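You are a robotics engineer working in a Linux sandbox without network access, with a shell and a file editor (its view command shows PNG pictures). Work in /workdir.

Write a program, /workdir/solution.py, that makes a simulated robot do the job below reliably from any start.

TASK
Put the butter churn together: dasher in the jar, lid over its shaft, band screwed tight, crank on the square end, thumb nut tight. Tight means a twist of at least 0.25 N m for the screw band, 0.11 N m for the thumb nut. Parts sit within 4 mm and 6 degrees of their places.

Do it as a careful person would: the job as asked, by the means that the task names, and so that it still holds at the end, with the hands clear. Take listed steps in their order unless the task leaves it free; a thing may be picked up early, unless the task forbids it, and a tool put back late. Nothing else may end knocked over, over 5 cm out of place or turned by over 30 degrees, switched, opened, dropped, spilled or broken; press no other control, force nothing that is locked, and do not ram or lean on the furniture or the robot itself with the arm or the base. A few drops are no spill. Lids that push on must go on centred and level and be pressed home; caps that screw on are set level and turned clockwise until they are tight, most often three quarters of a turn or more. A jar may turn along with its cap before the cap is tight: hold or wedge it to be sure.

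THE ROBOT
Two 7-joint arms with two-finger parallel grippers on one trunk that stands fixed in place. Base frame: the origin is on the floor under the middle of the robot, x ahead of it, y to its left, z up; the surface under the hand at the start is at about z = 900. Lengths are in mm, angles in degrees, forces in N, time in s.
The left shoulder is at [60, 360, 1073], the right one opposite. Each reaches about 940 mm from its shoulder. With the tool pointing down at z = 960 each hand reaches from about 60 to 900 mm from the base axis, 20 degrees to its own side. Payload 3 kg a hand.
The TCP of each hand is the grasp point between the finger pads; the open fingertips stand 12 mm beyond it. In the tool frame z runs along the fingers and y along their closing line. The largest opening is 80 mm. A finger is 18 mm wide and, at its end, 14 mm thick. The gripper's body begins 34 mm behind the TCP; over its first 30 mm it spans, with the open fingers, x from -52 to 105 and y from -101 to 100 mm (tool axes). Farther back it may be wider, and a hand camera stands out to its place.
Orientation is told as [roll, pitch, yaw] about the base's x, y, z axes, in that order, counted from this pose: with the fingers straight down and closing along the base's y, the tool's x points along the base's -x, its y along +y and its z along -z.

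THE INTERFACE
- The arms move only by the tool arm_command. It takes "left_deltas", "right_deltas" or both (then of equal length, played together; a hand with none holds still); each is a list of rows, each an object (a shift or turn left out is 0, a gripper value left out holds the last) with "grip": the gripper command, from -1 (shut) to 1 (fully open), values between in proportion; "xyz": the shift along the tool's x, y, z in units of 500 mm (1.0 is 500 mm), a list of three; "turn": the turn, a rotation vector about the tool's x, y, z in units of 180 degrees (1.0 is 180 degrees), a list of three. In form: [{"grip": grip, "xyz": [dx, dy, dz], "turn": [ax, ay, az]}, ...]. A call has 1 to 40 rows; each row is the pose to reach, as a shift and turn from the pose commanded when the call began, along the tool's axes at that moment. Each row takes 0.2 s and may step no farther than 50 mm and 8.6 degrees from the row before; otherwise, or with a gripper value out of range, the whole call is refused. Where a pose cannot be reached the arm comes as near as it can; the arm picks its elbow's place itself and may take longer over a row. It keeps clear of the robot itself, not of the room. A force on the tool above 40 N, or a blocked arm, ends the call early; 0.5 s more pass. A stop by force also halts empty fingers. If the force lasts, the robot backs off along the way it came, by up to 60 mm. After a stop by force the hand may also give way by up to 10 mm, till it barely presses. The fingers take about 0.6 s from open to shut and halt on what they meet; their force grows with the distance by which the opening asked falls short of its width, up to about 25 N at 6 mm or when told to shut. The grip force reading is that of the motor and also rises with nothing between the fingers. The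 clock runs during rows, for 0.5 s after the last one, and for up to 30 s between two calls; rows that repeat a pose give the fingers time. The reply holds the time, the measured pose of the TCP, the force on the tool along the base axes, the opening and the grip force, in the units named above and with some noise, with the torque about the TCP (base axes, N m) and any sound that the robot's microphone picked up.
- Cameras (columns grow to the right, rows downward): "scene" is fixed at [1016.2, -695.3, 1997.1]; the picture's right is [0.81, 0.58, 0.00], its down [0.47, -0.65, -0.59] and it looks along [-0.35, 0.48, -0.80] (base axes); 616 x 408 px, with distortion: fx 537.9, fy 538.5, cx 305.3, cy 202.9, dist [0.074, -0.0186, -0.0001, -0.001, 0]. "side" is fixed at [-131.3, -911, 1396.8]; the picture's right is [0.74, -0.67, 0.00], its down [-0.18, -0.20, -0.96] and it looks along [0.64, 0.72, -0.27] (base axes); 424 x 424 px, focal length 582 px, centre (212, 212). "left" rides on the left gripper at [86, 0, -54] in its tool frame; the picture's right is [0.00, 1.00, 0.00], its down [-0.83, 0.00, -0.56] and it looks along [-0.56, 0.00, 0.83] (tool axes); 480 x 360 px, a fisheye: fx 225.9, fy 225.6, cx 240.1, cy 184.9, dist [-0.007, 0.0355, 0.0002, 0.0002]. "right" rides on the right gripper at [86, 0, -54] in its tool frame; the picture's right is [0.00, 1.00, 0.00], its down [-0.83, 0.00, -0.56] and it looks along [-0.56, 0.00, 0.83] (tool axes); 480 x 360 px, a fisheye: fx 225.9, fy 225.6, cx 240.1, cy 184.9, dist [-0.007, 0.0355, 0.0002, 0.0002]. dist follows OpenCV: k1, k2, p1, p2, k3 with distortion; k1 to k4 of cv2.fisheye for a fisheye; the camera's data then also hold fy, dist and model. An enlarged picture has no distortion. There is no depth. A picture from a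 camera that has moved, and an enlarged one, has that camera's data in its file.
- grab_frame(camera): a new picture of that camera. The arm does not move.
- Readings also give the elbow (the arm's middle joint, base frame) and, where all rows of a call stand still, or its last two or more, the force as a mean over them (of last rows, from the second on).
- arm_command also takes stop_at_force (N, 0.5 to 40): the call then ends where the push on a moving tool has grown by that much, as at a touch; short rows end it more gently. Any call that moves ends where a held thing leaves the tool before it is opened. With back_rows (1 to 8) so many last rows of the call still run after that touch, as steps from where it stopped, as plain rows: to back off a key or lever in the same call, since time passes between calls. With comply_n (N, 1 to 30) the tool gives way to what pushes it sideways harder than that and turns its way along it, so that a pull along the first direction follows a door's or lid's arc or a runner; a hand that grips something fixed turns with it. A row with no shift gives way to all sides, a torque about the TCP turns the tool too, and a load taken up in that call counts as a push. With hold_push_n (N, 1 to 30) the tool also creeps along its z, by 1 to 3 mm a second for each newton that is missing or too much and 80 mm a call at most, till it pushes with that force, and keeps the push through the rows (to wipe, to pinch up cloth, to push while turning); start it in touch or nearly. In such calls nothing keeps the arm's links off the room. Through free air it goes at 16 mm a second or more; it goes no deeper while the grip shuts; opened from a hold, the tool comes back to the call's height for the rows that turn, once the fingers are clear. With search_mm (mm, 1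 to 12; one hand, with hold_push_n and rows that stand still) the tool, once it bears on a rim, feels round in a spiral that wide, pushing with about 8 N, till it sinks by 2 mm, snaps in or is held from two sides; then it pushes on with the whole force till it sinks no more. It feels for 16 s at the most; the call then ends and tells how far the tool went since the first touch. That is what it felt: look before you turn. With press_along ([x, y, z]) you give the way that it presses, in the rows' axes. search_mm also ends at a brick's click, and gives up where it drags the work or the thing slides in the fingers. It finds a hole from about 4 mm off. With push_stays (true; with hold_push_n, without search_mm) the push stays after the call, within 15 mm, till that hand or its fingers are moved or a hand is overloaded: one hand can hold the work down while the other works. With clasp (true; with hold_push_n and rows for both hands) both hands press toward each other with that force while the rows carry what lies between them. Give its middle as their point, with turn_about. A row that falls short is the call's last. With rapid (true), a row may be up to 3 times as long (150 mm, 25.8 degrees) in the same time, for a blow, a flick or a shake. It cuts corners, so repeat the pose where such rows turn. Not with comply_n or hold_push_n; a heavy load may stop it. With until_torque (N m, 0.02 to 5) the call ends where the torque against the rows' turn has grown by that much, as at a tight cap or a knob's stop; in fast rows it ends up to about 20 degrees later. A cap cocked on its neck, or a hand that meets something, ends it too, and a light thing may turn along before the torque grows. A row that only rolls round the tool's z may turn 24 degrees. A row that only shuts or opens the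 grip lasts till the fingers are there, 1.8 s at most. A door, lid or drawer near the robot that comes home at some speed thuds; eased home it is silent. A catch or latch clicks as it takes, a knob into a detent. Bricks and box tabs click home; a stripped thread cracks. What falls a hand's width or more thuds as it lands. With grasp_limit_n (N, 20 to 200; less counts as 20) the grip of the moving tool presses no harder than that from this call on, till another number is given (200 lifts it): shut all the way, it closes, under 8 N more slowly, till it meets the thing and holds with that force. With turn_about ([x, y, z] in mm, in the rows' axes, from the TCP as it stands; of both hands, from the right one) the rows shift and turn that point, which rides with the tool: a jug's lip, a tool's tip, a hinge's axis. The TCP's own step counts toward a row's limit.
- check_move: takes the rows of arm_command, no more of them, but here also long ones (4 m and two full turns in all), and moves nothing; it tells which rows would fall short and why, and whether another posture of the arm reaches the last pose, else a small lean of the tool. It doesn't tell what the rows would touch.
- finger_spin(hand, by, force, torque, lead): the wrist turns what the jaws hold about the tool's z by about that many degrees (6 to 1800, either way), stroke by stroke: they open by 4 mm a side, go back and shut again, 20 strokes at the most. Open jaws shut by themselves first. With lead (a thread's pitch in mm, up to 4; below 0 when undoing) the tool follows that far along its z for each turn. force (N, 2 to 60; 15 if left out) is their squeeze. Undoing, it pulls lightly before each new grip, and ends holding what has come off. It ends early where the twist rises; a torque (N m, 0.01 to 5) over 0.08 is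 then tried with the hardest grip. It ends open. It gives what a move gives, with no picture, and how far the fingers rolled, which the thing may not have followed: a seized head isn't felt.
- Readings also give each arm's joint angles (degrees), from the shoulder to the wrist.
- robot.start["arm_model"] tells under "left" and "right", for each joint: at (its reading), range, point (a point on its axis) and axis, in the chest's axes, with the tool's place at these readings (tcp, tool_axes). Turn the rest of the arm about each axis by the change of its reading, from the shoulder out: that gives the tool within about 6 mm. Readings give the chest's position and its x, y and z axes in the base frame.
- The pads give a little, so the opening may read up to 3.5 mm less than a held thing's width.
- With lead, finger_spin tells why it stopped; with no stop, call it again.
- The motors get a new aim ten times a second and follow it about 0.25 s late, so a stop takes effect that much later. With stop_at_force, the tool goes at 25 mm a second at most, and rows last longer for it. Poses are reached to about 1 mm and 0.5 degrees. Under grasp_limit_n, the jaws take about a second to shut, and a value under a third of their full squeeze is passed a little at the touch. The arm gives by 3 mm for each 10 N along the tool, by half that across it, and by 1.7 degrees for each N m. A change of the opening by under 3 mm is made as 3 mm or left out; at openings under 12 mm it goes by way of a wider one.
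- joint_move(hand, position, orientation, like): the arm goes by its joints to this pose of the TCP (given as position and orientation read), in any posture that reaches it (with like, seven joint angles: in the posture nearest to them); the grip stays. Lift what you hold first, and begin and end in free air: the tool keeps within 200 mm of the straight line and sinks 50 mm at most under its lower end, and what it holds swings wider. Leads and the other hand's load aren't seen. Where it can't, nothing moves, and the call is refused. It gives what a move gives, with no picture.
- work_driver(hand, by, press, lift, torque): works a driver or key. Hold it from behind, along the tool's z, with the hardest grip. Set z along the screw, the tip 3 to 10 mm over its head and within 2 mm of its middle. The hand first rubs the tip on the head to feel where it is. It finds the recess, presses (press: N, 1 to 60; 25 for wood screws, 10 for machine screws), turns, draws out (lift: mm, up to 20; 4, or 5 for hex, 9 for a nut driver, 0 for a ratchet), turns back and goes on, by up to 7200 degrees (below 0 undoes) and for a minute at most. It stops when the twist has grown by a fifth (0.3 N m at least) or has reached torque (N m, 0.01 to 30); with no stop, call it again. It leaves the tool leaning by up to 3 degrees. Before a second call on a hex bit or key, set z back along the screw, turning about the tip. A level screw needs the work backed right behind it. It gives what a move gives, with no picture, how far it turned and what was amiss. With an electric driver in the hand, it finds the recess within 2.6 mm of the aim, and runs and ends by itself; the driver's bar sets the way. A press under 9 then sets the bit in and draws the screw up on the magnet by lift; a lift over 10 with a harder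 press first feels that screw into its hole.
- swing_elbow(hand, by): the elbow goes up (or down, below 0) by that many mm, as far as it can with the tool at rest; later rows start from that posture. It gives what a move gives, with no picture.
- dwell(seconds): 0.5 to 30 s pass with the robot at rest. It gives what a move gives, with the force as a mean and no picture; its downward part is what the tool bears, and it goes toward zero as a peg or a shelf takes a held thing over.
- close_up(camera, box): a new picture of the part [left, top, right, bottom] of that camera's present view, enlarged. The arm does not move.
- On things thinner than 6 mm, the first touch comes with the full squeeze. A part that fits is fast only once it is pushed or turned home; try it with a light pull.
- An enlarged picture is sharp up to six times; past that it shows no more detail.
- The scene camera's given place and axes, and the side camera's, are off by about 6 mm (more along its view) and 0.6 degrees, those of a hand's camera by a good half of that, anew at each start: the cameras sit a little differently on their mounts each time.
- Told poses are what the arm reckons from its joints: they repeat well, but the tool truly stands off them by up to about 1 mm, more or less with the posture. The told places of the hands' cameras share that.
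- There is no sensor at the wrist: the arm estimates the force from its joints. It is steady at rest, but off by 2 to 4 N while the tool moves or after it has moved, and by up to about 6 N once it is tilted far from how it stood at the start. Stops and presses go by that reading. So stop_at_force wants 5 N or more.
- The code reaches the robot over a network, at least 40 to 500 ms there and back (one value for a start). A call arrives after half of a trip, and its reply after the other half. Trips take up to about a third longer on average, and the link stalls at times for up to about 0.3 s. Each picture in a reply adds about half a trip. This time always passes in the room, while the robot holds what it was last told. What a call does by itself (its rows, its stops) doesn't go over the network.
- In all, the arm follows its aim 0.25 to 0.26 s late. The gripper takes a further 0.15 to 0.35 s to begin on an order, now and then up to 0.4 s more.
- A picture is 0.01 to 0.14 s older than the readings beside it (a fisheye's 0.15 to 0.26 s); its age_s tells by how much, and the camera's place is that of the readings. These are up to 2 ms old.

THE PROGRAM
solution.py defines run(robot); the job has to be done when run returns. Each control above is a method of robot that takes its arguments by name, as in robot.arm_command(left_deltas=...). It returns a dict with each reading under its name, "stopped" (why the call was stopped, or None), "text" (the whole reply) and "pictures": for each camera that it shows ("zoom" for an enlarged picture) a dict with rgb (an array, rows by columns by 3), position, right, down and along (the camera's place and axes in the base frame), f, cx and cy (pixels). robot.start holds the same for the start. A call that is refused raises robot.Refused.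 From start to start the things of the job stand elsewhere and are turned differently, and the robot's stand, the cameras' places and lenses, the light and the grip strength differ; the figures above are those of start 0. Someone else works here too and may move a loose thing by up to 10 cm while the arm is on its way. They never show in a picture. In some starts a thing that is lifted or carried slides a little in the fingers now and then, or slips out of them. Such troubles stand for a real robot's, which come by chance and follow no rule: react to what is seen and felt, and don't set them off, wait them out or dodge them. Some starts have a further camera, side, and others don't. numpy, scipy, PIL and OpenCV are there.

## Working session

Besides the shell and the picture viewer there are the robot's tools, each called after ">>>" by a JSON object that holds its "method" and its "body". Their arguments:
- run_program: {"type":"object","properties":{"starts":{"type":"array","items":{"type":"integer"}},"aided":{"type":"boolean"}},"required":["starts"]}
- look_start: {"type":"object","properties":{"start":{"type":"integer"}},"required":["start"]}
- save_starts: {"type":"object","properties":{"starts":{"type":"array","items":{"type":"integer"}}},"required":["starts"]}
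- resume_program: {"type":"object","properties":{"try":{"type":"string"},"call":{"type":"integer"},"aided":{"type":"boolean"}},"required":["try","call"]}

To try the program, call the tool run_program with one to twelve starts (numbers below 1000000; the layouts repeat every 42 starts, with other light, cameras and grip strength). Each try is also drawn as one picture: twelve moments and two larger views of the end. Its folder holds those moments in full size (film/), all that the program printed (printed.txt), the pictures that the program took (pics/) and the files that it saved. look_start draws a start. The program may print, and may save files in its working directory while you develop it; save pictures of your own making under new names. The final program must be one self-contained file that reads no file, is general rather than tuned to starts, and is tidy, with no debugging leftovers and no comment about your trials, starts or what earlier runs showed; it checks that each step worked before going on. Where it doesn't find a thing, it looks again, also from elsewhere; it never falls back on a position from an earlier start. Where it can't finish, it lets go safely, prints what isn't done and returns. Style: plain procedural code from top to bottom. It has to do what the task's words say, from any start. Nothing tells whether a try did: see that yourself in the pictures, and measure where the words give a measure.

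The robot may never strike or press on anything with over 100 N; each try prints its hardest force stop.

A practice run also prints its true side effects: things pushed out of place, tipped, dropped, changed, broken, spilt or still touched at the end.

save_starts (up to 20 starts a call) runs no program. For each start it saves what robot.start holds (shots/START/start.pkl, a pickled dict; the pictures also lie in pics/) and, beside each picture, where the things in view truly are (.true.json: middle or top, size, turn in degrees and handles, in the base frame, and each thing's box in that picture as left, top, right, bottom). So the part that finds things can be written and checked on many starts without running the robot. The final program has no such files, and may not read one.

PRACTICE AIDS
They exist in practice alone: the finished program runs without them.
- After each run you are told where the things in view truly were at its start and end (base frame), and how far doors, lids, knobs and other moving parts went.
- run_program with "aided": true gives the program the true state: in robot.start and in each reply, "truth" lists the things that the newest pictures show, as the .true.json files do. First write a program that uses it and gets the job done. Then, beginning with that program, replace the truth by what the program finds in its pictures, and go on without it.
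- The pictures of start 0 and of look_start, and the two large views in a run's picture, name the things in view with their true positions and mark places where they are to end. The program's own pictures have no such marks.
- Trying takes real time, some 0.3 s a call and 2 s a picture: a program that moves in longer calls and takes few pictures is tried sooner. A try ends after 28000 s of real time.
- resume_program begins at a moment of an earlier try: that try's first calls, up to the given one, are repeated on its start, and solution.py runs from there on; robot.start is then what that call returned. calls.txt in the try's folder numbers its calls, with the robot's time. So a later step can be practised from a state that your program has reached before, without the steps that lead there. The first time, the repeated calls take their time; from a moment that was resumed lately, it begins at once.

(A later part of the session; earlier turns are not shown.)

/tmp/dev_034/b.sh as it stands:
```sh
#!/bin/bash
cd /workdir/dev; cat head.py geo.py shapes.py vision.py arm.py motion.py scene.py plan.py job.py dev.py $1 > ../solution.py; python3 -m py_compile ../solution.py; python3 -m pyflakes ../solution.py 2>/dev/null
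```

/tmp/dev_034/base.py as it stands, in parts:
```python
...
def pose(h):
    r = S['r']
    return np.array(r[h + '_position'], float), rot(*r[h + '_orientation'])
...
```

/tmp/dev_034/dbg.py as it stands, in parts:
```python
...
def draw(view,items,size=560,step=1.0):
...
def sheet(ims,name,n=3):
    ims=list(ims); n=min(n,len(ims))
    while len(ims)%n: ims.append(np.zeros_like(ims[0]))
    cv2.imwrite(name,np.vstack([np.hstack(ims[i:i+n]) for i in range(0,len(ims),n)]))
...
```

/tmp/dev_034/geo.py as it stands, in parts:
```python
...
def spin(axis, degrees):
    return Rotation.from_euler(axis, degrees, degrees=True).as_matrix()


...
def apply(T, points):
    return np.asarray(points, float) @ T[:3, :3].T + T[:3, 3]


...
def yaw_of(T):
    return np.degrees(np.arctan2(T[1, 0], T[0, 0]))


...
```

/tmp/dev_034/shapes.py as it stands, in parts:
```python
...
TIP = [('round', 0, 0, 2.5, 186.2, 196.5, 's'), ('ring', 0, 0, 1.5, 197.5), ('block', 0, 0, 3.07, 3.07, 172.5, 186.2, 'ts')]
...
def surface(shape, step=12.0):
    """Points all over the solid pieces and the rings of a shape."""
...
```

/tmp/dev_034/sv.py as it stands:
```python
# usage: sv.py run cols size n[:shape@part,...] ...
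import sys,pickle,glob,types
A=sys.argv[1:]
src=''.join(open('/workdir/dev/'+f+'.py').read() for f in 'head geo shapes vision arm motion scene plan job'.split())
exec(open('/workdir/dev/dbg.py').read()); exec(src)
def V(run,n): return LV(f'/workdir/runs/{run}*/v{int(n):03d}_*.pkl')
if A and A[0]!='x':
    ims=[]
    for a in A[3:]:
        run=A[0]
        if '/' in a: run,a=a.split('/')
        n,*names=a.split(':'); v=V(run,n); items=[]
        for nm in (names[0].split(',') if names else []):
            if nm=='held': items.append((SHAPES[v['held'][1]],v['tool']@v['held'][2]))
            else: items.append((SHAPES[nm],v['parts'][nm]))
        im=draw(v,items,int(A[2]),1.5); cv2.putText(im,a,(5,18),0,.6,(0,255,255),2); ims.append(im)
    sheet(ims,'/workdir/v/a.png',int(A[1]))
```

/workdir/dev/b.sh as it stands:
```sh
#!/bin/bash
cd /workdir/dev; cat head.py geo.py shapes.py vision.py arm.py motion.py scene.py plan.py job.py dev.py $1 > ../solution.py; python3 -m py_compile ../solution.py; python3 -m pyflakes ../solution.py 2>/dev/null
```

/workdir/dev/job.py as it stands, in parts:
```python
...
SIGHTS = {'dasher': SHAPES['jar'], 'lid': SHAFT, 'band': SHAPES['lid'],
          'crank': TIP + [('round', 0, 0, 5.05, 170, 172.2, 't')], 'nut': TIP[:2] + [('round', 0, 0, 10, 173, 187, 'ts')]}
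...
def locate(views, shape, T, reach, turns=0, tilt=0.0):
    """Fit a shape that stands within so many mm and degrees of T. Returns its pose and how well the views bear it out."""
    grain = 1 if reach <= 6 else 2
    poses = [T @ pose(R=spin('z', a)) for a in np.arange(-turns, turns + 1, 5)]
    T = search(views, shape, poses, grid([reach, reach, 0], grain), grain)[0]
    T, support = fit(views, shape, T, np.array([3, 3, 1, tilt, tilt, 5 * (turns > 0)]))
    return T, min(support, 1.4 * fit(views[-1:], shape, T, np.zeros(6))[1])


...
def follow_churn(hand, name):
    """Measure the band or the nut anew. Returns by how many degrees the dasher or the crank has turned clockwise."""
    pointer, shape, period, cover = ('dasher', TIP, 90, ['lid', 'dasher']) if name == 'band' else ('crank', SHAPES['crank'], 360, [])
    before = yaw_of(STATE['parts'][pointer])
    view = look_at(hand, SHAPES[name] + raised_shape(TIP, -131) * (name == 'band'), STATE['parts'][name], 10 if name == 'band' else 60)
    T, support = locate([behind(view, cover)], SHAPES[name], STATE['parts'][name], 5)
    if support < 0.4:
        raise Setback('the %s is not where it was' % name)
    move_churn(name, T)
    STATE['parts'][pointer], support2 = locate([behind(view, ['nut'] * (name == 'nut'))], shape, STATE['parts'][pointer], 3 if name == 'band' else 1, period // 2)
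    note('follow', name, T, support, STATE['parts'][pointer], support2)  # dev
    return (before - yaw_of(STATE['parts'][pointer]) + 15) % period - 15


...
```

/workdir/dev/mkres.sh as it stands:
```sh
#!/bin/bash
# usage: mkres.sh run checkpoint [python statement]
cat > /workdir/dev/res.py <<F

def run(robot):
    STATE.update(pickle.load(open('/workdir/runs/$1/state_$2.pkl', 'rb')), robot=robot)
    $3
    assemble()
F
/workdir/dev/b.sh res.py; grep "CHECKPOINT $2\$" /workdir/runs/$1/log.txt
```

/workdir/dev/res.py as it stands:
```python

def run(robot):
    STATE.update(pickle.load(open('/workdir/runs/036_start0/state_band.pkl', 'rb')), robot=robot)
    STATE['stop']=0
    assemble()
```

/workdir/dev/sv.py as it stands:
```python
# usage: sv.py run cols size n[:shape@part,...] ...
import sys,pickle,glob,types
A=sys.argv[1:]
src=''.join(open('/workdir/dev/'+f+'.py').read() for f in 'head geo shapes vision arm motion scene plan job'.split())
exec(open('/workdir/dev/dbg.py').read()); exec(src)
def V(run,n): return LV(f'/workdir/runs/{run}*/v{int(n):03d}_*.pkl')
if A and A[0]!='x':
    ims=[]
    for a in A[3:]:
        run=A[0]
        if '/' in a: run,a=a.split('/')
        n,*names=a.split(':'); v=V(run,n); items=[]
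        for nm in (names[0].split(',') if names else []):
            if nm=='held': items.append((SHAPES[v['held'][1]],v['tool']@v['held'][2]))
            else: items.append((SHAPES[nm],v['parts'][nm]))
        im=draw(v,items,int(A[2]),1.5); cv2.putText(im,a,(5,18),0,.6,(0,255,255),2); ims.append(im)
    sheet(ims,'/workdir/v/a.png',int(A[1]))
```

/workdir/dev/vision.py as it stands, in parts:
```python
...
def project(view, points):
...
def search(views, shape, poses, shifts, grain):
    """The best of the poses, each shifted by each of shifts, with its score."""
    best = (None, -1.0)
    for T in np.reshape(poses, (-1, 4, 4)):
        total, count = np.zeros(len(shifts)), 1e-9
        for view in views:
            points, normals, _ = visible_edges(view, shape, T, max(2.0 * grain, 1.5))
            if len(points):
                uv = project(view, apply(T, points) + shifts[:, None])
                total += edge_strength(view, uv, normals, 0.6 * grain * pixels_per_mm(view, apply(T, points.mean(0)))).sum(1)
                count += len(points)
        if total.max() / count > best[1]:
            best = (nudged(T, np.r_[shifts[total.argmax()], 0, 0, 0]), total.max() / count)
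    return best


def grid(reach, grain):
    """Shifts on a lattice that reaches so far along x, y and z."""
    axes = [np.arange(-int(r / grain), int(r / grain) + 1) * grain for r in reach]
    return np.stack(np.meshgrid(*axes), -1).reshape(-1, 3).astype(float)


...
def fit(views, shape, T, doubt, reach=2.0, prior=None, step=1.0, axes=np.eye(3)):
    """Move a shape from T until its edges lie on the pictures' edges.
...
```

```bash
cd /workdir/runs; cat > ../dev/lg.sh <<'E'
#!/bin/bash
# usage: lg.sh run_start [from-pattern]
sed -n "/${2:-.}/,\$p" /workdir/runs/$1/log.txt | grep -v "grip band\|grip nut" | cut -d' ' -f2- | sed 's/True//; s/ t0.0//g; s/  */ /g; s/\[ /[/g' | awk '/ stroke /{printf "%s", $0; j=1; next} {if(j&&/follow/){$1="";$2="";$3="";$4="";print " |" $0} else print (j?"\n":"") $0; j=0}' | sed 's/  */ /g' | cut -c1-${3:-190}
E
chmod +x ../dev/lg.sh; ../dev/lg.sh 040_start0; head -8 040_start0/joints.txt
```

```text
c107 v52 PLAN turn band right -50 -60.00 60 100 82 195
c110 v53 follow band (662.6 -11.5 1042.4 y28.5) 0.92 (661.4 -11.2 907.6 y40.8) 0.55
c112 v54 follow band (662.6 -11.4 1042.8 y28.5) 0.96 (662.2 -9.6 907.6 y39.3) 0.66
c115 v54 stroke 60 [-2.85 0.05 -0.69 -59.65] [-4.5 -0.3 11.7] 0.17 rel 84 jar -11 [0.1 -0.7 0.9] | (662.7 -11.3 1041.7 y28.5) 0.94 (662.4 -9.3 907.6 y32.6) 0.63
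c121 v55 stroke 60 [-2.76 0.43 -0.34 -59.72] [0.5 0.4 12.3] 0.35 rel 24 jar -11 [-1.5 2.3 -0.3] | (662.5 -11.7 1041.5 y28.5) 0.96 (662.8 -10.6 907.7 y12.9) 0.88
c127 v56 stroke 60 [-2.39 0.9 -1.92 -59.72] [-1.2 0.1 9.1] 0.18 rel 325 jar -11 [-0.1 2. 0.9] | (662.7 -11.3 1040.7 y28.5) 0.95 (662.3 -9.5 907.6 y38.0) 0.67
c133 v57 stroke 60 [-2.56 0.15 -1.11 -59.91] [-0.5 0.7 8.5] 0.21 rel 265 jar -11 [0.4 1.9 0.3] | (662.6 -10.9 1040.1 y28.5) 0.95 (663.0 -9.8 907.5 y13.3) 0.90
c139 v58 stroke 60 [-2.32 -0.03 -1.48 -59.68] [-0.1 0.1 9.3] 0.05 rel 205 jar -11 [-0.3 2.7 1.2] | (663.0 -11.4 1039.2 y28.5) 0.95 (662.5 -9.2 907.6 y31.2) 0.63
c145 v59 press [-1.03 -0.44 -6.64] [-0.1 1.6 29.9]
c148 v59 stroke 12 [-0.94 0.72 0.24 -11.99] [0.7 1.6 1. ] -0.06 rel 193 jar -11 [-1.4 1.1 29.3]c153 v59 stroke 12 [-0.84 0.02 0.34 -12.23] [2.4 3.3 -0.3] 0.11 rel 180 jar -11 [0.5 1.9 29.7]c
c188 v60 SETBACK the band does not get tight
c189 v60 TRUTH jar[663, -11, 975]y-12t0 dasher[662, -10, 1006]y108t0 lid[663, -10, 1061]y-146t0 band[663, -11, 1047]y97t0 crank[711, -212, 921]y-76t0 nut[770, -102, 907]y-138t0
c108 right [663.6, -13.2, 1130.1, -59.9, -50.1, 0.2] [-11.9, 37.8, 43.0, 74.5, 25.5, 81.3, 80.4]
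c109 right [664.0, -13.7, 1084.0, -59.9, -50.0, 0.3] [-11.8, 39.0, 41.9, 78.8, 25.6, 77.0, 77.0]
c111 right [663.9, -13.3, 1060.0, -59.9, -50.0, 0.3] [-12.7, 40.7, 43.1, 80.6, 24.2, 74.6, 76.1]
c113 right [664.3, -13.5, 1061.0, -60.5, -49.9, -0.4] [-12.5, 40.8, 42.9, 80.1, 24.0, 75.1, 76.6]
c114 right [664.0, -13.6, 1061.1, -60.4, -49.9, -0.4] [-12.5, 40.7, 42.9, 80.1, 24.0, 75.2, 76.6]
c115 right [660.9, -13.3, 1060.0, 240.5, -50.2, 0.2] [-11.6, 18.9, 45.3, 114.6, 56.2, 14.3, 95.7]
c116 right [660.9, -13.2, 1060.0, 240.3, -50.1, 0.1] [-11.5, 18.8, 45.2, 114.7, 56.2, 14.3, 96.0]
c117 right [664.8, -13.7, 1055.9, -60.4, -49.9, -0.1] [-11.2, 40.1, 40.8, 80.6, 25.6, 74.7, 75.5]
```

```bash
cd /workdir/dev; python3 - <<'E'
def sub(f,a,b):
    s=open(f).read(); assert s.count(a)==1,(f,a,s.count(a)); open(f,'w').write(s.replace(a,b))
sub('vision.py',"max(2.0 * grain, 1.5)","1.5 * grain")
sub('job.py','''    grain = 1 if reach <= 6 else 2
    poses = [T @ pose(R=spin('z', a)) for a in np.arange(-turns, turns + 1, 5)]
    T = search(views, shape, poses, grid([reach, reach, 0], grain), grain)[0]
    T, support = fit(views, shape, T, np.array([3, 3, 1, tilt, tilt, 5 * (turns > 0)]))
''','''    poses = np.array([T @ pose(R=spin('z', a)) for a in np.arange(-turns, turns + 1, 5)])
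    for grain, span in [(2, reach)] * (reach > 6) + [(1, min(reach, 6)), (0.4, 1.6)]:
        poses[:, :3, 3] = T[:3, 3]
        T = search(views, shape, poses, grid([span, span, 0], grain), grain)[0]
    T, support = fit(views, shape, T, np.array([3, 3, 1, tilt, tilt, 5 * (turns > 0)]), 1.0 if np.ptp(surface(shape)[:, 0]) < 15 else 2.0)
''')
sub('job.py',"('dasher', TIP, 90,","('dasher', SIGHTS['crank'], 90,")
E
cat > t31.py <<'E'
import sys,time; sys.argv=['x','x']
exec(open('sv.py').read())
ims=[]
for run,ns in (('040_start0',range(53,61)),('034_start0',range(50,58))):
  for n in ns:
    v=V(run,n); P=v['parts']['dasher'].copy(); P[:2,3]=v['parts']['band'][:2,3]; t=time.time()
    T,s=locate([v],SIGHTS['crank'],P,3,45); print(n,T[:3,3],round(yaw_of(T)%90),round(s,2),'%.1f'%(time.time()-t))
    u=project(v,apply(T,[[0,0,185]]))[0].astype(int); w=dict(v,rgb=v['rgb'][max(u[1]-70,0):u[1]+70,u[0]-70:u[0]+70],c=v['c']-[u[0]-70,max(u[1]-70,0)])
    ims.append(draw(w,[(SIGHTS['crank'],T)],220,1))
sheet(ims,'/workdir/v/a.png',8)
E
python3 t31.py
```

```text
53 [662.97 -10.57 907.64] 17 0.9 0.2
54 [663.03 -10.33 907.6 ] 15 0.84 0.2
55 [663.07 -10.3  907.53] 13 0.92 0.2
56 [662.86 -10.62 907.65] 13 0.92 0.2
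57 [663.04 -10.29 907.5 ] 15 0.88 0.2
58 [662.96  -9.82 907.54] 14 0.9 0.2
59 [663.24 -10.33 907.55] 14 0.92 0.2
60 [662.71 -10.23 907.67] 17 0.89 0.1
50 [663.5  -11.85 907.53] 4 0.92 0.1
51 [663.35 -11.95 907.29] 4 0.91 0.1
52 [664.4  -11.71 906.99] 3 0.91 0.2
53 [667.15 -11.98 906.97] 1 0.92 0.2
54 [669.78 -12.74 906.97] 86 0.89 0.1
55 [671.08 -18.4  906.87] 6 0.88 0.1
56 [670.64 -22.55 906.66] 56 0.86 0.1
57 [672.   -24.11 906.27] 27 0.84 0.1
```

View /workdir/v/a.png

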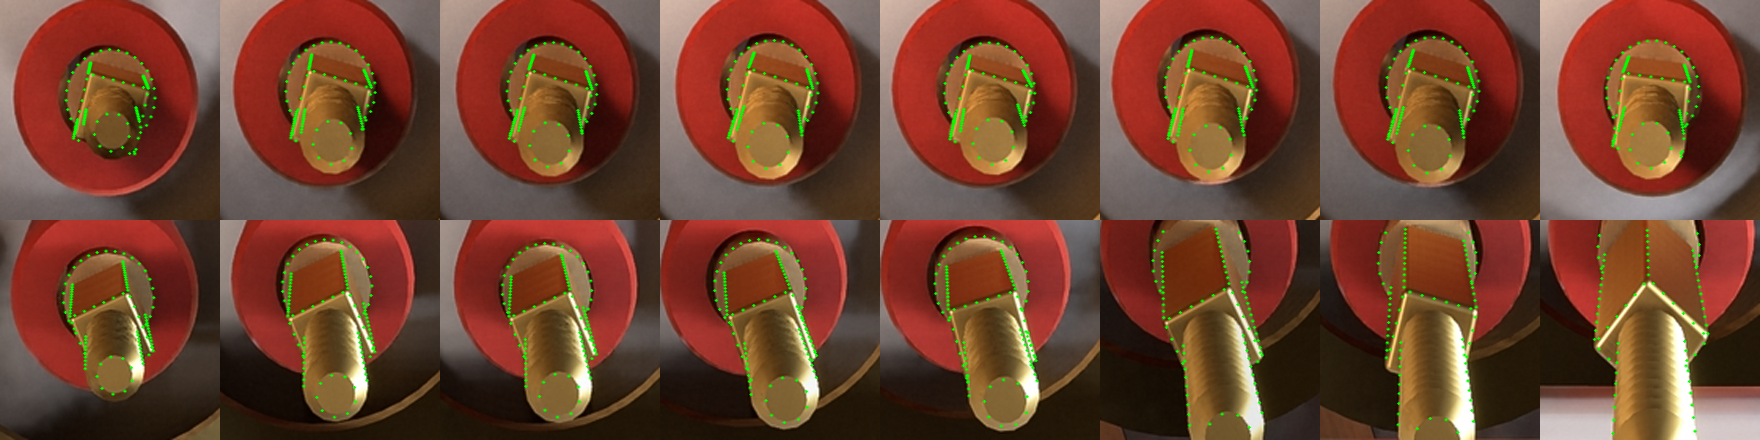

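```bash
cd /workdir/dev; sed -i 's/{printf "%s", \$0; j=1; next}/{printf "%s%s", (j?"\\n":""), $0; j=1; next}/' lg.sh; ./mkres.sh 036_start0 band "STATE['stop']=0"
```

```text
199 c107 v52 CHECKPOINT band
```

>>> {"method": "resume_program", "body": {"try": "036_start0", "call": 107, "aided": true}}

```text
start 0: the program crashed; ended at 518 s after 166 calls; force stops 0; side effects: none; picture: runs/041_start0/film.png
truly, at the start (base frame, mm): churn jar middle [662.0, -11.0, 975.0], turned -11.0 degrees; wooden dasher middle [790.0, -9.0, 999.0], turned 105.0 degrees; churn lid middle [673.0, 147.0, 916.0], turned -155.0 degrees; crank middle [711.0, -212.0, 921.0], turned -76.0 degrees; screw band middle [714.0, -316.0, 908.0], turned 101.0 degrees; thumb nut middle [770.0, -102.0, 907.0], turned -138.0 degrees; mesh strainer middle [920.0, -341.0, 1018.0], turned -38.0 degrees; mixing bowl middle [961.0, -374.0, 974.0], turned -90.0 degrees; salt shaker middle [916.0, -494.0, 935.0], turned -90.0 degrees
truly, at the end (base frame, mm): churn jar middle [666.0, -14.0, 975.0], turned -40.0 degrees; wooden dasher middle [666.0, -14.0, 1006.0], turned 73.0 degrees; churn lid middle [666.0, -14.0, 1061.0], turned -176.0 degrees; crank middle [694.0, -22.0, 1098.0], turned -17.0 degrees; screw band middle [666.0, -14.0, 1046.0], turned 4.0 degrees; thumb nut middle [655.0, -240.0, 907.0], turned -131.0 degrees; mesh strainer middle [920.0, -341.0, 1018.0], turned -38.0 degrees; mixing bowl middle [961.0, -374.0, 974.0], turned -90.0 degrees
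truly, parts that move: top drawer slides from 0 (shut) to 465 (open) mm: 0 at the start, 0 to 0 on the way, 0 at the end; second drawer slides from 0 (shut) to 465 (open) mm: 0 at the start, 0 to 0 on the way, 0 at the end; slow cooker dial turns from 0 (shut) to 180 (open) degrees: 0 at the start, 0 to 0 on the way, 0 at the end; left pantry cupboard door turns from 0 (shut) to 108 (open) degrees: 0 at the start, 0 to 0 on the way, 0 at the end
361 c192 v71 SETBACK the churn is not where it was
508 c271 v104 SETBACK the churn is not where it was
517 c273 v104 SOUND heard: thud
Traceback (most recent call last):
  File "solution.py", line 1367, in assemble
    run_errand(name)
    ~~~~~~~~~~^^^^^^
  File "solution.py", line 1222, in run_errand
    carry(name, plan)
    ~~~~~^^^^^^^^^^^^
  File "solution.py", line 1208, in carry
    (set_down if plan.get('relay') else fit_on)(name, plan)
    ~~~~~~~~~~~~~~~~~~~~~~~~~~~~~~~~~~~~~~~~~~~^^^^^^^^^^^^
  File "solution.py", line 1186, in fit_on
    seat, views = aim_at_seat(name, plan)
                  ~~~~~~~~~~~^^^^^^^^^^^^
  File "solution.py", line 1157, in aim_at_seat
    raise Setback('the churn is not where it was')
<run_path>.Setback: the churn is not where it was

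During handling of the above exception, another exception occurred:

Traceback (most recent call last):
  File "solution.py", line 1435, in run
    assemble()
    ~~~~~~~~^^
  File "solution.py", line 1378, in assemble
    recover()
    ~~~~~~~^^
  File "solution.py", line 1353, in recover
    carry(name, plan)
    ~~~~~^^^^^^^^^^^^
  File "solution.py", line 1206, in carry
    go(hand, STATE['trails'].pop(hand, [])[-1:] + [pose_of(plan['high']), pose_of(plan['near'])], step=30)
    ~~^^^^^^^^^^^^^^^^^^^^^^^^^^^^^^^^^^^^^^^^^^^^^^^^^^^^^^^^^^^^^^^^^^^^^^^^^^^^^^^^^^^^^^^^^^^^^^^^^^^^
  File "solution.py", line 962, in go
    raise Setback('the %s hand did not get there (%s)' % (hand, STATE['read']['stopped'] or 'out of reach'))
<run_path>.Setback: the right hand did not get there (stopped in row 12 (right hand): the held thing left the tool; the commanded pose is now the measured one)
```

```bash
cd /workdir/dev; ./lg.sh 041_start0
```

```text
c107 v52 PLAN turn band right -50 -60.00 60 100 82 195
c110 v53 follow band (662.6 -11.6 1042.3 y28.5) 0.91 (663.1 -10.6 907.5 y16.0) 0.89
c112 v54 follow band (662.5 -11.3 1042.6 y28.5) 0.95 (662.9 -10.3 907.4 y15.8) 0.79
c115 v54 stroke 60 [-2.76 0.18 -1.08 -59.73] [-3.7 -0.3 10.6] 0.14 rel 84 jar -11 [1.1 0.8 1.3] | (662.9 -11.1 1042.0 y28.5) 0.96 (663.2 -10.0 907.4 y13.9) 0.91
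c121 v55 stroke 60 [-2.71 0.41 -0.5 -59.88] [-0.1 -0.4 11.7] 0.24 rel 24 jar -11 [-1.8 2. -0.1] | (662.5 -11.1 1041.4 y28.5) 0.95 (662.9 -10.1 907.5 y13.9) 0.91
c127 v56 stroke 60 [-2.59 0.17 -1.92 -60.2 ] [-1.7 -0.2 8.7] 0.12 rel 324 jar -11 [1.2 0.9 0.5] | (662.8 -10.8 1040.7 y28.5) 0.95 (663.2 -9.7 907.5 y14.0) 0.93
c133 v57 stroke 60 [-2.67 0.28 -0.27 -59.93] [-1.1 -0.7 9.5] 0.19 rel 265 jar -12 [0.8 3.2 0.9] | (662.5 -10.6 1040.0 y28.5) 0.95 (662.8 -9.6 907.6 y12.6) 0.93
c139 v58 stroke 60 [-2.78 -0.07 -0.76 -59.88] [-1.2 0.1 9.5] 0.10 rel 205 jar -12 [-0.3 1.3 1.5] | (662.7 -10.8 1039.2 y28.5) 0.95 (663.1 -9.7 907.6 y13.9) 0.88
c145 v59 stroke 60 [-2.55 0.47 -1.13 -60.05] [0. -0.4 8.1] 0.04 rel 145 jar -12 [2.2 2. 0.3] | (662.8 -10.8 1038.7 y28.5) 0.95 (663.1 -9.7 907.3 y16.5) 0.87
c151 v60 stroke 60 [-2.81 0.16 -1.46 -60.09] [-3.5 -0.2 9.8] 0.00 rel 85 jar -12 [0.5 1.1 -0.9] | (663.0 -10.7 1038.1 y28.5) 0.96 (663.3 -9.7 907.4 y12.8) 0.90
c157 v61 stroke 60 [-2.23 -0.46 -2.21 -59.6 ] [0.5 -0.6 6.3] 0.36 rel 47 jar -32 [0.6 1.4 1.4] | (663.8 -11.5 1037.7 y28.5) 0.94 (664.4 -10.6 907.5 y-6.2) 0.89
c163 v62 press [-0.58 0.28 -6.48] [-0.8 2. 30.2]
c166 v62 stroke 12 [-0.48 -0.14 1.07 -10.98] [0.6 -0.3 1.6] 0.74 rel 44 jar -39 [-1.2 0.9 29.8]
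c171 v62 stroke 12 [-0.58 -0.64 0.07 -10.88] [-0.6 -1.9 0.1] 0.63 rel 43 jar -39 [0.9 0.2 29.3] | (666.1 -15.3 1037.5 y28.5) 0.96 (666.5 -14.9 907.4 y-15.0) 0.90
c176 v63 CHECKPOINT band_tight
c176 v63 PLAN crank right 7 [704. -184. 917. 103. -15.] [666. -15. 1096. 165. -15.] [25. 40.]
c178 v64 see crank (704.3 -185.4 902.0 y-76.5) 0.96
c180 v65 see crank (704.4 -185.5 901.3 y-76.6) 0.92
c182 v66 see crank (704.5 -185.7 901.5 y-76.4) 0.96
c183 v66 grip crank 18.60 25.20
c186 v67 held crank [-0.2 0. -0.2 0. -0.2 0.1] [-0.2 0. -0.3 0.1 -0.4 0.1] [0.76 0.76]
c189 v69 see dasher (666.1 -14.6 907.8 y-14.4) 0.82
c191 v70 held crank [-0. 0.1 -0. 0.1 -0.2 0.1] [0. 0.1 -0. 0.2 -0.4 0.1] [0.76 0.75]
c192 v71 see dasher (666.1 -14.5 908.2 y-14.1) 0.00
c192 v71 SETBACK the churn is not where it was
c196 v72 held crank [0. -0. -0. -0. 0.1 -0. ] [0. -0. -0.1 -0. 0.1 -0. ] [0.81 0.81]
c198 v72 lower 0.00 [-0.1 1. 0.9] 18.60
c205 v72 TRUTH jar[666, -14, 975]y-40t0 dasher[667, -15, 1006]y76t0 lid[666, -14, 1061]y-176t0 band[666, -14, 1046]y4t0 crank[708, -451, 921]y-8t0 nut[770, -102, 907]y-138t0
c235 v88 survey crank 680,-448 0.66 nut 770,-103 0.60 jar 666,-15 0.48
c235 v88 PLAN crank right 2 [679. -448. 917. -17. 15.] [665. -14. 1096. -24. 15.] [30. 34.]
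c237 v89 see crank (680.5 -447.8 900.4 y-7.8) 0.92
c239 v90 see crank (680.9 -447.9 899.8 y-7.9) 0.93
c241 v91 see crank (680.2 -447.5 900.5 y-8.0) 0.91
c242 v91 grip crank 18.90 25.30
c245 v92 held crank [0.2 0. 0.3 -0. -0.1 0.2] [2.4 0. -0.4 0. -0.8 0.3] [0.77 0.79]
c248 v94 see dasher (666.5 -15.0 907.8 y-14.0) 0.81
c250 v95 held crank [0.1 -0. 0. -0. -0.2 0.1] [0.9 0. -0.2 0. -0.4 0.1] [0.79 0.79]
c251 v96 see dasher (666.6 -14.9 907.8 y-16.1) 0.70
c252 v96 lower 0.20 [0. 0.2 0.4] 18.90
c257 v98 seated crank (665.4 -14.1 1081.5 y-15.9 t6.5) 0.86 over 1.1
c258 v98 CHECKPOINT crank
c258 v98 PLAN nut right 5 [770. -103. 916. 120. -0.] [665. -14. 1115. 124. -0.] [26. 21.]
c260 v99 see nut (770.1 -102.4 901.3 y-0.0) 0.60
c262 v100 see nut (770.1 -102.2 900.7 y-0.0) 0.61
c264 v101 see nut (770.1 -102.2 900.7 y-0.0) 0.67
c268 v102 held nut [0. -0. 0.1 0. -0.1 -0. ] [-0.3 0. 0.5 -0. -1. 0. ] [0.36 0.36]
c271 v104 see dasher (665.9 -13.3 907.5 y-16.1) 0.49
c271 v104 SETBACK the churn is not where it was
c273 v104 SOUND heard: thud
```

```bash
cd /workdir/dev && wc -l head.py geo.py shapes.py vision.py arm.py motion.py scene.py plan.py job.py dev.py && cat head.py geo.py shapes.py vision.py
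```

```text
    8 head.py
   50 geo.py
  147 shapes.py
  145 vision.py
   65 arm.py
  118 motion.py
  127 scene.py
  275 plan.py
  453 job.py
   42 dev.py
 1430 total
import cv2
import numpy as np
from scipy import ndimage
from scipy.spatial import cKDTree
from scipy.spatial.transform import Rotation

HANDS = ('left', 'right')
STATE = {}

# ---------------------------------------------------------------- poses

DOWN = np.diag([-1.0, 1.0, -1.0])


def pose(p=(0, 0, 0), R=None):
    T = np.eye(4)
    T[:3, 3] = p
    if R is not None:
        T[:3, :3] = R
    return T


def spin(axis, degrees):
    return Rotation.from_euler(axis, degrees, degrees=True).as_matrix()


def inv(T):
    return pose(-T[:3, :3].T @ T[:3, 3], T[:3, :3].T)


def apply(T, points):
    return np.asarray(points, float) @ T[:3, :3].T + T[:3, 3]


def nudged(T, d):
    """T shifted by d[:3] mm and turned about its own origin by d[3:] degrees (outer axes)."""
    return pose(T[:3, 3] + d[:3], Rotation.from_rotvec(d[3:6], degrees=True).as_matrix() @ T[:3, :3])


def gap(A, B):
    """The nudge that takes A to B."""
    return np.r_[B[:3, 3] - A[:3, 3], Rotation.from_matrix(B[:3, :3] @ A[:3, :3].T).as_rotvec(degrees=True)]


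def raised(T, dz):
    return pose(T[:3, 3] + [0, 0, dz], T[:3, :3])


def tilt_of(T):
    return np.degrees(np.arccos(np.clip(T[2, 2], -1, 1)))


def yaw_of(T):
    return np.degrees(np.arctan2(T[1, 0], T[0, 0]))


def unit(v):
    return v / np.maximum(np.linalg.norm(v, axis=-1, keepdims=True), 1e-9)


# ---------------------------------------------------------------- shapes of the parts
# A shape is a list of pieces in the part's own frame (z up its axis, origin at its foot):
#   ('round', x, y, radius, z0, z1, edges)       a solid cylinder; edges from top, bottom and sides
#   ('block', x, y, half_x, half_y, z0, z1, edges)  a solid box
#   ('ring', x, y, radius, z) and ('line', corners)  lines that hide nothing


def square(half, z):
    return ('line', [(half, half, z), (-half, half, z), (-half, -half, z), (half, -half, z), (half, half, z)])


def paddle(along_x):
    """Two opposite blades of the dasher."""
    rim = [(6, 0), (22.8, 0), (25.3, 2.5), (25.3, 65), (19.8, 70.7), (6, 70.7)]
    lines = [('line', [(s * a, b, z) if along_x else (b, s * a, z) for a, z in rim]) for s in (1, -1) for b in (2.45, -2.45)]
    return lines + [('block', 0, 0) + ((25.2, 2.4) if along_x else (2.4, 25.2)) + (0, 65, '')]


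TIP = [('round', 0, 0, 2.5, 186.2, 196.5, 's'), ('ring', 0, 0, 1.5, 197.5), ('block', 0, 0, 3.07, 3.07, 172.5, 186.2, 'ts')]
SHAPES = {
    'jar': [('ring', 0, 0, 28.2, 150), ('ring', 0, 0, 30.3, 150), ('ring', 0, 0, 45.7, 115), ('round', 0, 0, 47, 10, 106, 's')],
    'dasher': TIP + [('round', 0, 0, 5.05, 70.7, 172.2, 'ts')] + paddle(True) + paddle(False),
    'lid': [('round', 0, 0, 30.8, 4.4, 6.4, 't'), ('round', 0, 0, 10.92, 6.4, 31.2, 'bs'), ('ring', 0, 0, 10.1, 32), ('ring', 0, 0, 5.45, 32)],
    'band': [('round', 0, 0, 33.7, 2, 16.3, 'ts'), ('ring', 0, 0, 24.95, 16.3), ('round', 0, 0, 34.3, 0.2, 1.5, 'b')],
    'crank': [('round', 0, 0, 10.0, 0, 14.2, 'tbs'), square(3.42, 14.2), ('block', 28, 0, 20, 6.3, 0, 5.1, ''),
              ('line', [(11, 6.3, 5.1), (45, 6.3, 5.1)]), ('line', [(11, -6.3, 5.1), (45, -6.3, 5.1)]), ('round', 55.3, 0, 8.55, 12, 39, 's')],
    'nut': [('round', 0, 0, 10.35, 3.7, 13.4, 'tbs'), ('ring', 0, 0, 2.77, 14), ('round', 0, 0, 7.6, 0, 3.7, 'b')],
}


def raised_shape(shape, dz):
    pieces = []
    for kind, *d in shape:
        if kind == 'line':
            pieces.append((kind, [(x, y, z + dz) for x, y, z in d[0]]))
        else:
            pieces.append((kind, *d[:3], d[3] + dz) if kind == 'ring' else (kind, *d[:-3], d[-3] + dz, d[-2] + dz, d[-1]))
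    return pieces


def outline(shape, eye, step):
    """Points along the edges of a shape as they are seen from eye, with their directions and their piece's number."""
    points, ways, pieces = [], [], []

    def add(p, t, k):
        points.append(p), ways.append(t), pieces.append(np.full(len(p), k))

    def line(a, b, k):
        a, b = np.array(a, float), np.array(b, float)
        n = max(2, int(np.linalg.norm(b - a) / step))
        add(a + (np.arange(n)[:, None] + 0.5) / n * (b - a), np.tile(unit(b - a), (n, 1)), k)

    def ring(x, y, r, z, k):
        a = np.linspace(0, 2 * np.pi, max(8, int(2 * np.pi * r / step)), endpoint=False)
        add(np.c_[x + r * np.cos(a), y + r * np.sin(a), 0 * a + z], np.c_[-np.sin(a), np.cos(a), 0 * a], k)

    for k, (kind, *d) in enumerate(shape):
        if kind == 'ring':
            ring(*d, k)
        elif kind == 'line':
            for a, b in zip(d[0], d[0][1:]):
                line(a, b, k)
        elif kind == 'round':
            x, y, r, z0, z1, edges = d
            for z in [z1] * ('t' in edges) + [z0] * ('b' in edges):
                ring(x, y, r, z, k + (0.1 if z == z1 else 0.2))
            far = np.hypot(eye[0] - x, eye[1] - y)
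            if 's' in edges and far > 1.2 * r:
                for s in (1, -1):
                    a = np.arctan2(eye[1] - y, eye[0] - x) + s * np.arccos(r / far)
                    ends = [(x + r * np.cos(a), y + r * np.sin(a), z) for z in (z0, z1)[::s]]
                    line(*ends, k + 0.3)
        else:
            x, y, hx, hy, z0, z1, edges = d
            corners = [(x + hx, y + hy), (x - hx, y + hy), (x - hx, y - hy), (x + hx, y - hy)]
            for a, b in zip(corners, corners[1:] + corners[:1]):
                for z in [z1] * ('t' in edges) + [z0] * ('b' in edges):
                    line(a + (z,), b + (z,), k + (0.1 if z == z1 else 0.2))
                if 's' in edges:
                    line(a + (z0,), a + (z1,), k + 0.3)
    return np.vstack(points), np.vstack(ways), np.concatenate(pieces)


def hidden(points, eye, shape, grow=-0.15):
    """Which points lie behind a solid piece of the shape."""
    ray = eye - points
    ray = np.where(abs(ray) < 1e-9, 1e-9, ray)
    out = np.zeros(len(points), bool)
    for kind, *d in shape:
        if kind == 'round':
            x, y, r, z0, z1, _ = d
            t = np.sort(np.c_[z0 - grow - points[:, 2], z1 + grow - points[:, 2]] / ray[:, 2:], 1)
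            lo, hi = np.maximum(t[:, 0], 0), np.minimum(t[:, 1], 1)
            p = points[:, :2] - (x, y)
            t = np.clip(-(p * ray[:, :2]).sum(1) / (ray[:, :2] ** 2).sum(1), lo, hi)
            out |= (lo < hi) & (np.linalg.norm(p + t[:, None] * ray[:, :2], axis=1) < r + grow)
        elif kind == 'block':
            x, y, hx, hy, z0, z1, _ = d
            a = (np.array([x - hx, y - hy, z0]) - grow - points) / ray
            b = (np.array([x + hx, y + hy, z1]) + grow - points) / ray
            out |= np.maximum(np.minimum(a, b).max(1), 0) < np.minimum(np.maximum(a, b).min(1), 1)
    return out


def gripper_shape(width):
    """What of the gripper stands in its own camera's view, in the tool frame."""
    shape = [('block', 0, 0, 26, 101, -100, -35, '')]
    for s in (1, -1):
        shape += [('block', 0, s * (width / 2 + 7), 9, 7, -9, 12, ''), ('block', 0, s * (width / 2 + 13), 10, 10, -22, -4, ''),
                  ('block', 0, s * (width / 2 + 17), 11, 11, -36, -20, '')]
    return shape


def finger_edges(width):
    """The edges of the fingers and of the palm that the hand's camera sees, in the tool frame."""
    edges = [((9, 1, 9.1), (9, 12.5, 9.1)), ((9, 9.28, 7), (9, 9.28, -5)), ((9, 14.34, 6), (9, 14.34, -5)),
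             ((9, 1.5, -6), (9, 7, -6)), ((-8.87, 1, -6), (-8.87, 7, -6)), ((8, 8.11, -6), (-7.9, 8.11, -6)),
             ((9, 16.75, -8), (9, 26.43, -23)), ((9, 9.08, -8), (9, 17.77, -22)), ((-8.87, 8.67, -8), (-8.87, 12.98, -16))]
    palm = ('line', [(16.2, -45, -35.18), (16.2, 45, -35.18)])
    return [palm] + [('line', [(x, s * (width / 2 + y), z) for x, y, z in edge]) for s in (1, -1) for edge in edges]


BODY = [('block', 0, 0, 20, 102, -80, -34, ''), ('block', 0, 0, 31, 102, -112, -80, ''), ('block', -41, 0, 11, 16, -80, -45, ''),
        ('block', 85, 0, 11, 18, -82, -48, ''), ('block', 103, 0, 7, 18, -82, -60, ''), ('block', 52, 0, 24, 14, -100, -62, '')]
WRIST = [('block', 0, 60, 25, 32, -152, -112, ''), ('round', 0, 0, 45, -260, -112, '')]


def surface(shape, step=12.0):
    """Points all over the solid pieces and the rings of a shape."""
    points = []
    for kind, *d in shape:
        if kind != 'line':
            x, y, half_x, half_y, z0, z1 = {'block': d[:6], 'round': d[:3] + d[2:5], 'ring': d[:3] + d[2:4] + d[3:4]}[kind]
            half = np.array([half_x, half_y, (z1 - z0) / 2])
            cube = np.stack(np.meshgrid(*(np.linspace(-1, 1, int(2 * h / step) + 2) for h in half)), -1).reshape(-1, 3)
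            cube = cube[abs(cube).max(1) == 1]
            if kind != 'block':
                cube[:, :2] = unit(cube[:, :2]) * abs(cube[:, :2]).max(1, keepdims=True)
            points.append(cube * half + [x, y, (z0 + z1) / 2])
    return np.vstack(points)


def hand_points(opening=None):
    """Points on the hand in the tool frame; without an opening, the fingers are left out."""
    return np.vstack([surface(BODY + (gripper_shape(opening)[1:] if opening else []), 14), surface(WRIST, 28)])


# ---------------------------------------------------------------- fitting shapes to pictures


def make_view(picture, T, blockers=()):
    """A picture with its camera's pose and the shapes that hide parts of it."""
    return {'T': T, 'f': np.array([picture['f'], picture.get('fy', picture['f'])]),
            'c': np.array([picture['cx'], picture['cy']]) - 0.5, 'model': picture.get('model'), 'dist': picture.get('dist'),
            'rgb': picture['rgb'], 'tone': np.log(picture['rgb'].astype(np.float32) + 40), 'blockers': list(blockers), 'slopes': {}}


def bent(angle, k):
    return angle * np.polyval(np.r_[k[::-1], 1], angle * angle)


def project(view, points):
    q = apply(inv(view['T']), points)
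    if view['model'] == 'fisheye':
        r = np.hypot(q[..., :1], q[..., 1:2]) + 1e-9
        flat = q[..., :2] / r * bent(np.arctan2(r, q[..., 2:]), view['dist'])
    else:
        flat = q[..., :2] / np.maximum(q[..., 2:], 1.0)
    return flat * view['f'] + view['c']


def in_picture(view, uv, border=3):
    h, w = view['rgb'].shape[:2]
    inside = (uv[..., 0] > border) & (uv[..., 0] < w - border) & (uv[..., 1] > border) & (uv[..., 1] < h - border)
    if view['model'] == 'fisheye':
        inside &= np.linalg.norm(uv - view['c'], axis=-1) < 0.5 * w
    return inside


def unblocked(view, points):
    clear = np.ones(len(points), bool)
    for shape, T in view['blockers']:
        clear &= ~hidden(apply(inv(T), points), apply(inv(T), view['T'][:3, 3]), shape, 0.8)
    return clear


def sample(image, uv):
    flat = uv.reshape(-1, 2).astype(np.float32)
    padded = np.zeros((-(-len(flat) // 1024) * 1024, 2), np.float32)
    padded[:len(flat)] = flat
    out = cv2.remap(image, padded.reshape(-1, 1024, 2), None, cv2.INTER_LINEAR, borderMode=cv2.BORDER_REPLICATE)
    return out.reshape((-1,) + image.shape[2:])[:len(flat)].reshape(uv.shape[:-1] + image.shape[2:])


def pixels_per_mm(view, point):
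    return np.linalg.norm(project(view, point + view['T'][:3, 0]) - project(view, point))


def visible_edges(view, shape, T, step):
    """The edge points of a shape at T that the view shows: in the shape's frame, with their normals in the picture."""
    eye = apply(inv(T), view['T'][:3, 3])
    points, ways, pieces = outline(shape, eye, step)
    uv = project(view, apply(T, points))
    along = project(view, apply(T, points + 0.1 * ways)) - uv
    keep = ~hidden(points, eye, shape) & unblocked(view, apply(T, points)) & in_picture(view, uv)
    return points[keep], unit(along[keep]) @ [[0, -1], [1, 0]], pieces[keep]


def edge_strength(view, uv, normals, blur):
    """How clearly an edge with these normals passes through the pixels uv, from 0 to 1."""
    blur = round(max(blur, 0.7), 1)
    if blur not in view['slopes']:
        soft = cv2.GaussianBlur(view['tone'], (0, 0), blur)
        gx, gy = (cv2.Sobel(soft, cv2.CV_32F, dx, 1 - dx, scale=blur / 8) for dx in (1, 0))
        view['slopes'][blur] = np.dstack([(gx * gx).sum(2), (gx * gy).sum(2), (gy * gy).sum(2)])
    xx, xy, yy = np.moveaxis(sample(view['slopes'][blur], uv), -1, 0)
    nx, ny = normals[..., 0], normals[..., 1]
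    across = xx * nx * nx + 2 * xy * nx * ny + yy * ny * ny
    return np.maximum(across - 2 * (xx + yy - across), 0) / (xx + yy + 0.06 ** 2) * in_picture(view, uv)


def search(views, shape, poses, shifts, grain):
    """The best of the poses, each shifted by each of shifts, with its score."""
    best = (None, -1.0)
    for T in np.reshape(poses, (-1, 4, 4)):
        total, count = np.zeros(len(shifts)), 1e-9
        for view in views:
            points, normals, _ = visible_edges(view, shape, T, 1.5 * grain)
            if len(points):
                uv = project(view, apply(T, points) + shifts[:, None])
                total += edge_strength(view, uv, normals, 0.6 * grain * pixels_per_mm(view, apply(T, points.mean(0)))).sum(1)
                count += len(points)
        if total.max() / count > best[1]:
            best = (nudged(T, np.r_[shifts[total.argmax()], 0, 0, 0]), total.max() / count)
    return best


def grid(reach, grain):
    """Shifts on a lattice that reaches so far along x, y and z."""
    axes = [np.arange(-int(r / grain), int(r / grain) + 1) * grain for r in reach]
    return np.stack(np.meshgrid(*axes), -1).reshape(-1, 3).astype(float)


def nearest_edges(view, uv, normals, window):
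    """How far along its normal the picture's edge lies from each point (pixels), and how clear it is."""
    steps = np.arange(-2 * (int(window) + 4), 2 * (int(window) + 4) + 1) / 2
    beside = normals @ [[0, 1], [-1, 0]]
    strip = uv[:, None, None] + normals[:, None, None] * steps[:, None, None] + beside[:, None, None] * np.arange(-2, 3)[:, None]
    profile = sample(view['tone'], strip).mean(2)
    slope = np.linalg.norm(ndimage.gaussian_filter1d(profile, 2.0, axis=1, order=1, mode='nearest'), axis=2) * 2
    peak = np.zeros(slope.shape, bool)
    peak[:, 1:-1] = (slope[:, 1:-1] >= slope[:, :-2]) & (slope[:, 1:-1] > slope[:, 2:]) & (abs(steps[1:-1]) <= window)
    k = np.clip((peak * np.sqrt(slope) * np.exp(-(steps / window) ** 2)).argmax(1), 1, len(steps) - 2)
    a, b, c = (slope[np.arange(len(k)), k + j] for j in (-1, 0, 1))
    found = peak[np.arange(len(k)), k]
    offset = steps[k] + 0.25 * np.clip((a - c) / np.minimum(a - 2 * b + c, -1e-9), -1, 1)
    return offset, found * b ** 2 / (b ** 2 + 0.04 ** 2)


def fit(views, shape, T, doubt, reach=2.0, prior=None, step=1.0, axes=np.eye(3)):
    """Move a shape from T until its edges lie on the pictures' edges.

    doubt gives the standard deviations (mm, degrees) by which it may be off prior, along and about axes. Returns the
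    pose and the share of its visible edges that the pictures bear out.
    """
    prior = T if prior is None else prior
    stiff = np.kron(np.eye(2), axes) @ np.diag(1 / np.maximum(doubt, 1e-3) ** 2) @ np.kron(np.eye(2), axes).T
    support = 0.0
    for window in np.geomspace(reach, 0.3, 8):
        rows, misses, weights, borne = [], [], [], []
        for view in views:
            points, normals, _ = visible_edges(view, shape, T, step)
            if len(points) < 5:
                continue
            scale = pixels_per_mm(view, apply(T, points.mean(0)))
            uv = project(view, apply(T, points))
            span = max(window * scale, 2.5)
            offset, clear = nearest_edges(view, uv, normals, span)
            moved = [project(view, apply(nudged(T, 0.01 * e), points)) - uv for e in np.eye(6)]
            rows.append(np.stack([(m * normals).sum(1) for m in moved], 1) * 100 / span)
            misses.append(offset / span), weights.append(clear), borne.append(clear * (abs(offset) < 0.7 * span))
        if not rows:
            return T, 0.0
        J, miss, weight = np.vstack(rows), np.concatenate(misses), np.concatenate(weights)
        d = np.zeros(6)
        for _ in range(4):
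            w = weight / (1 + ((miss - J @ d) / 0.3) ** 2)
            d = np.linalg.solve(J.T @ (w[:, None] * J) + stiff, J.T @ (w * miss) + stiff @ gap(T, prior))
        T, support = nudged(T, d), np.concatenate(borne).mean()
    return T, support
```

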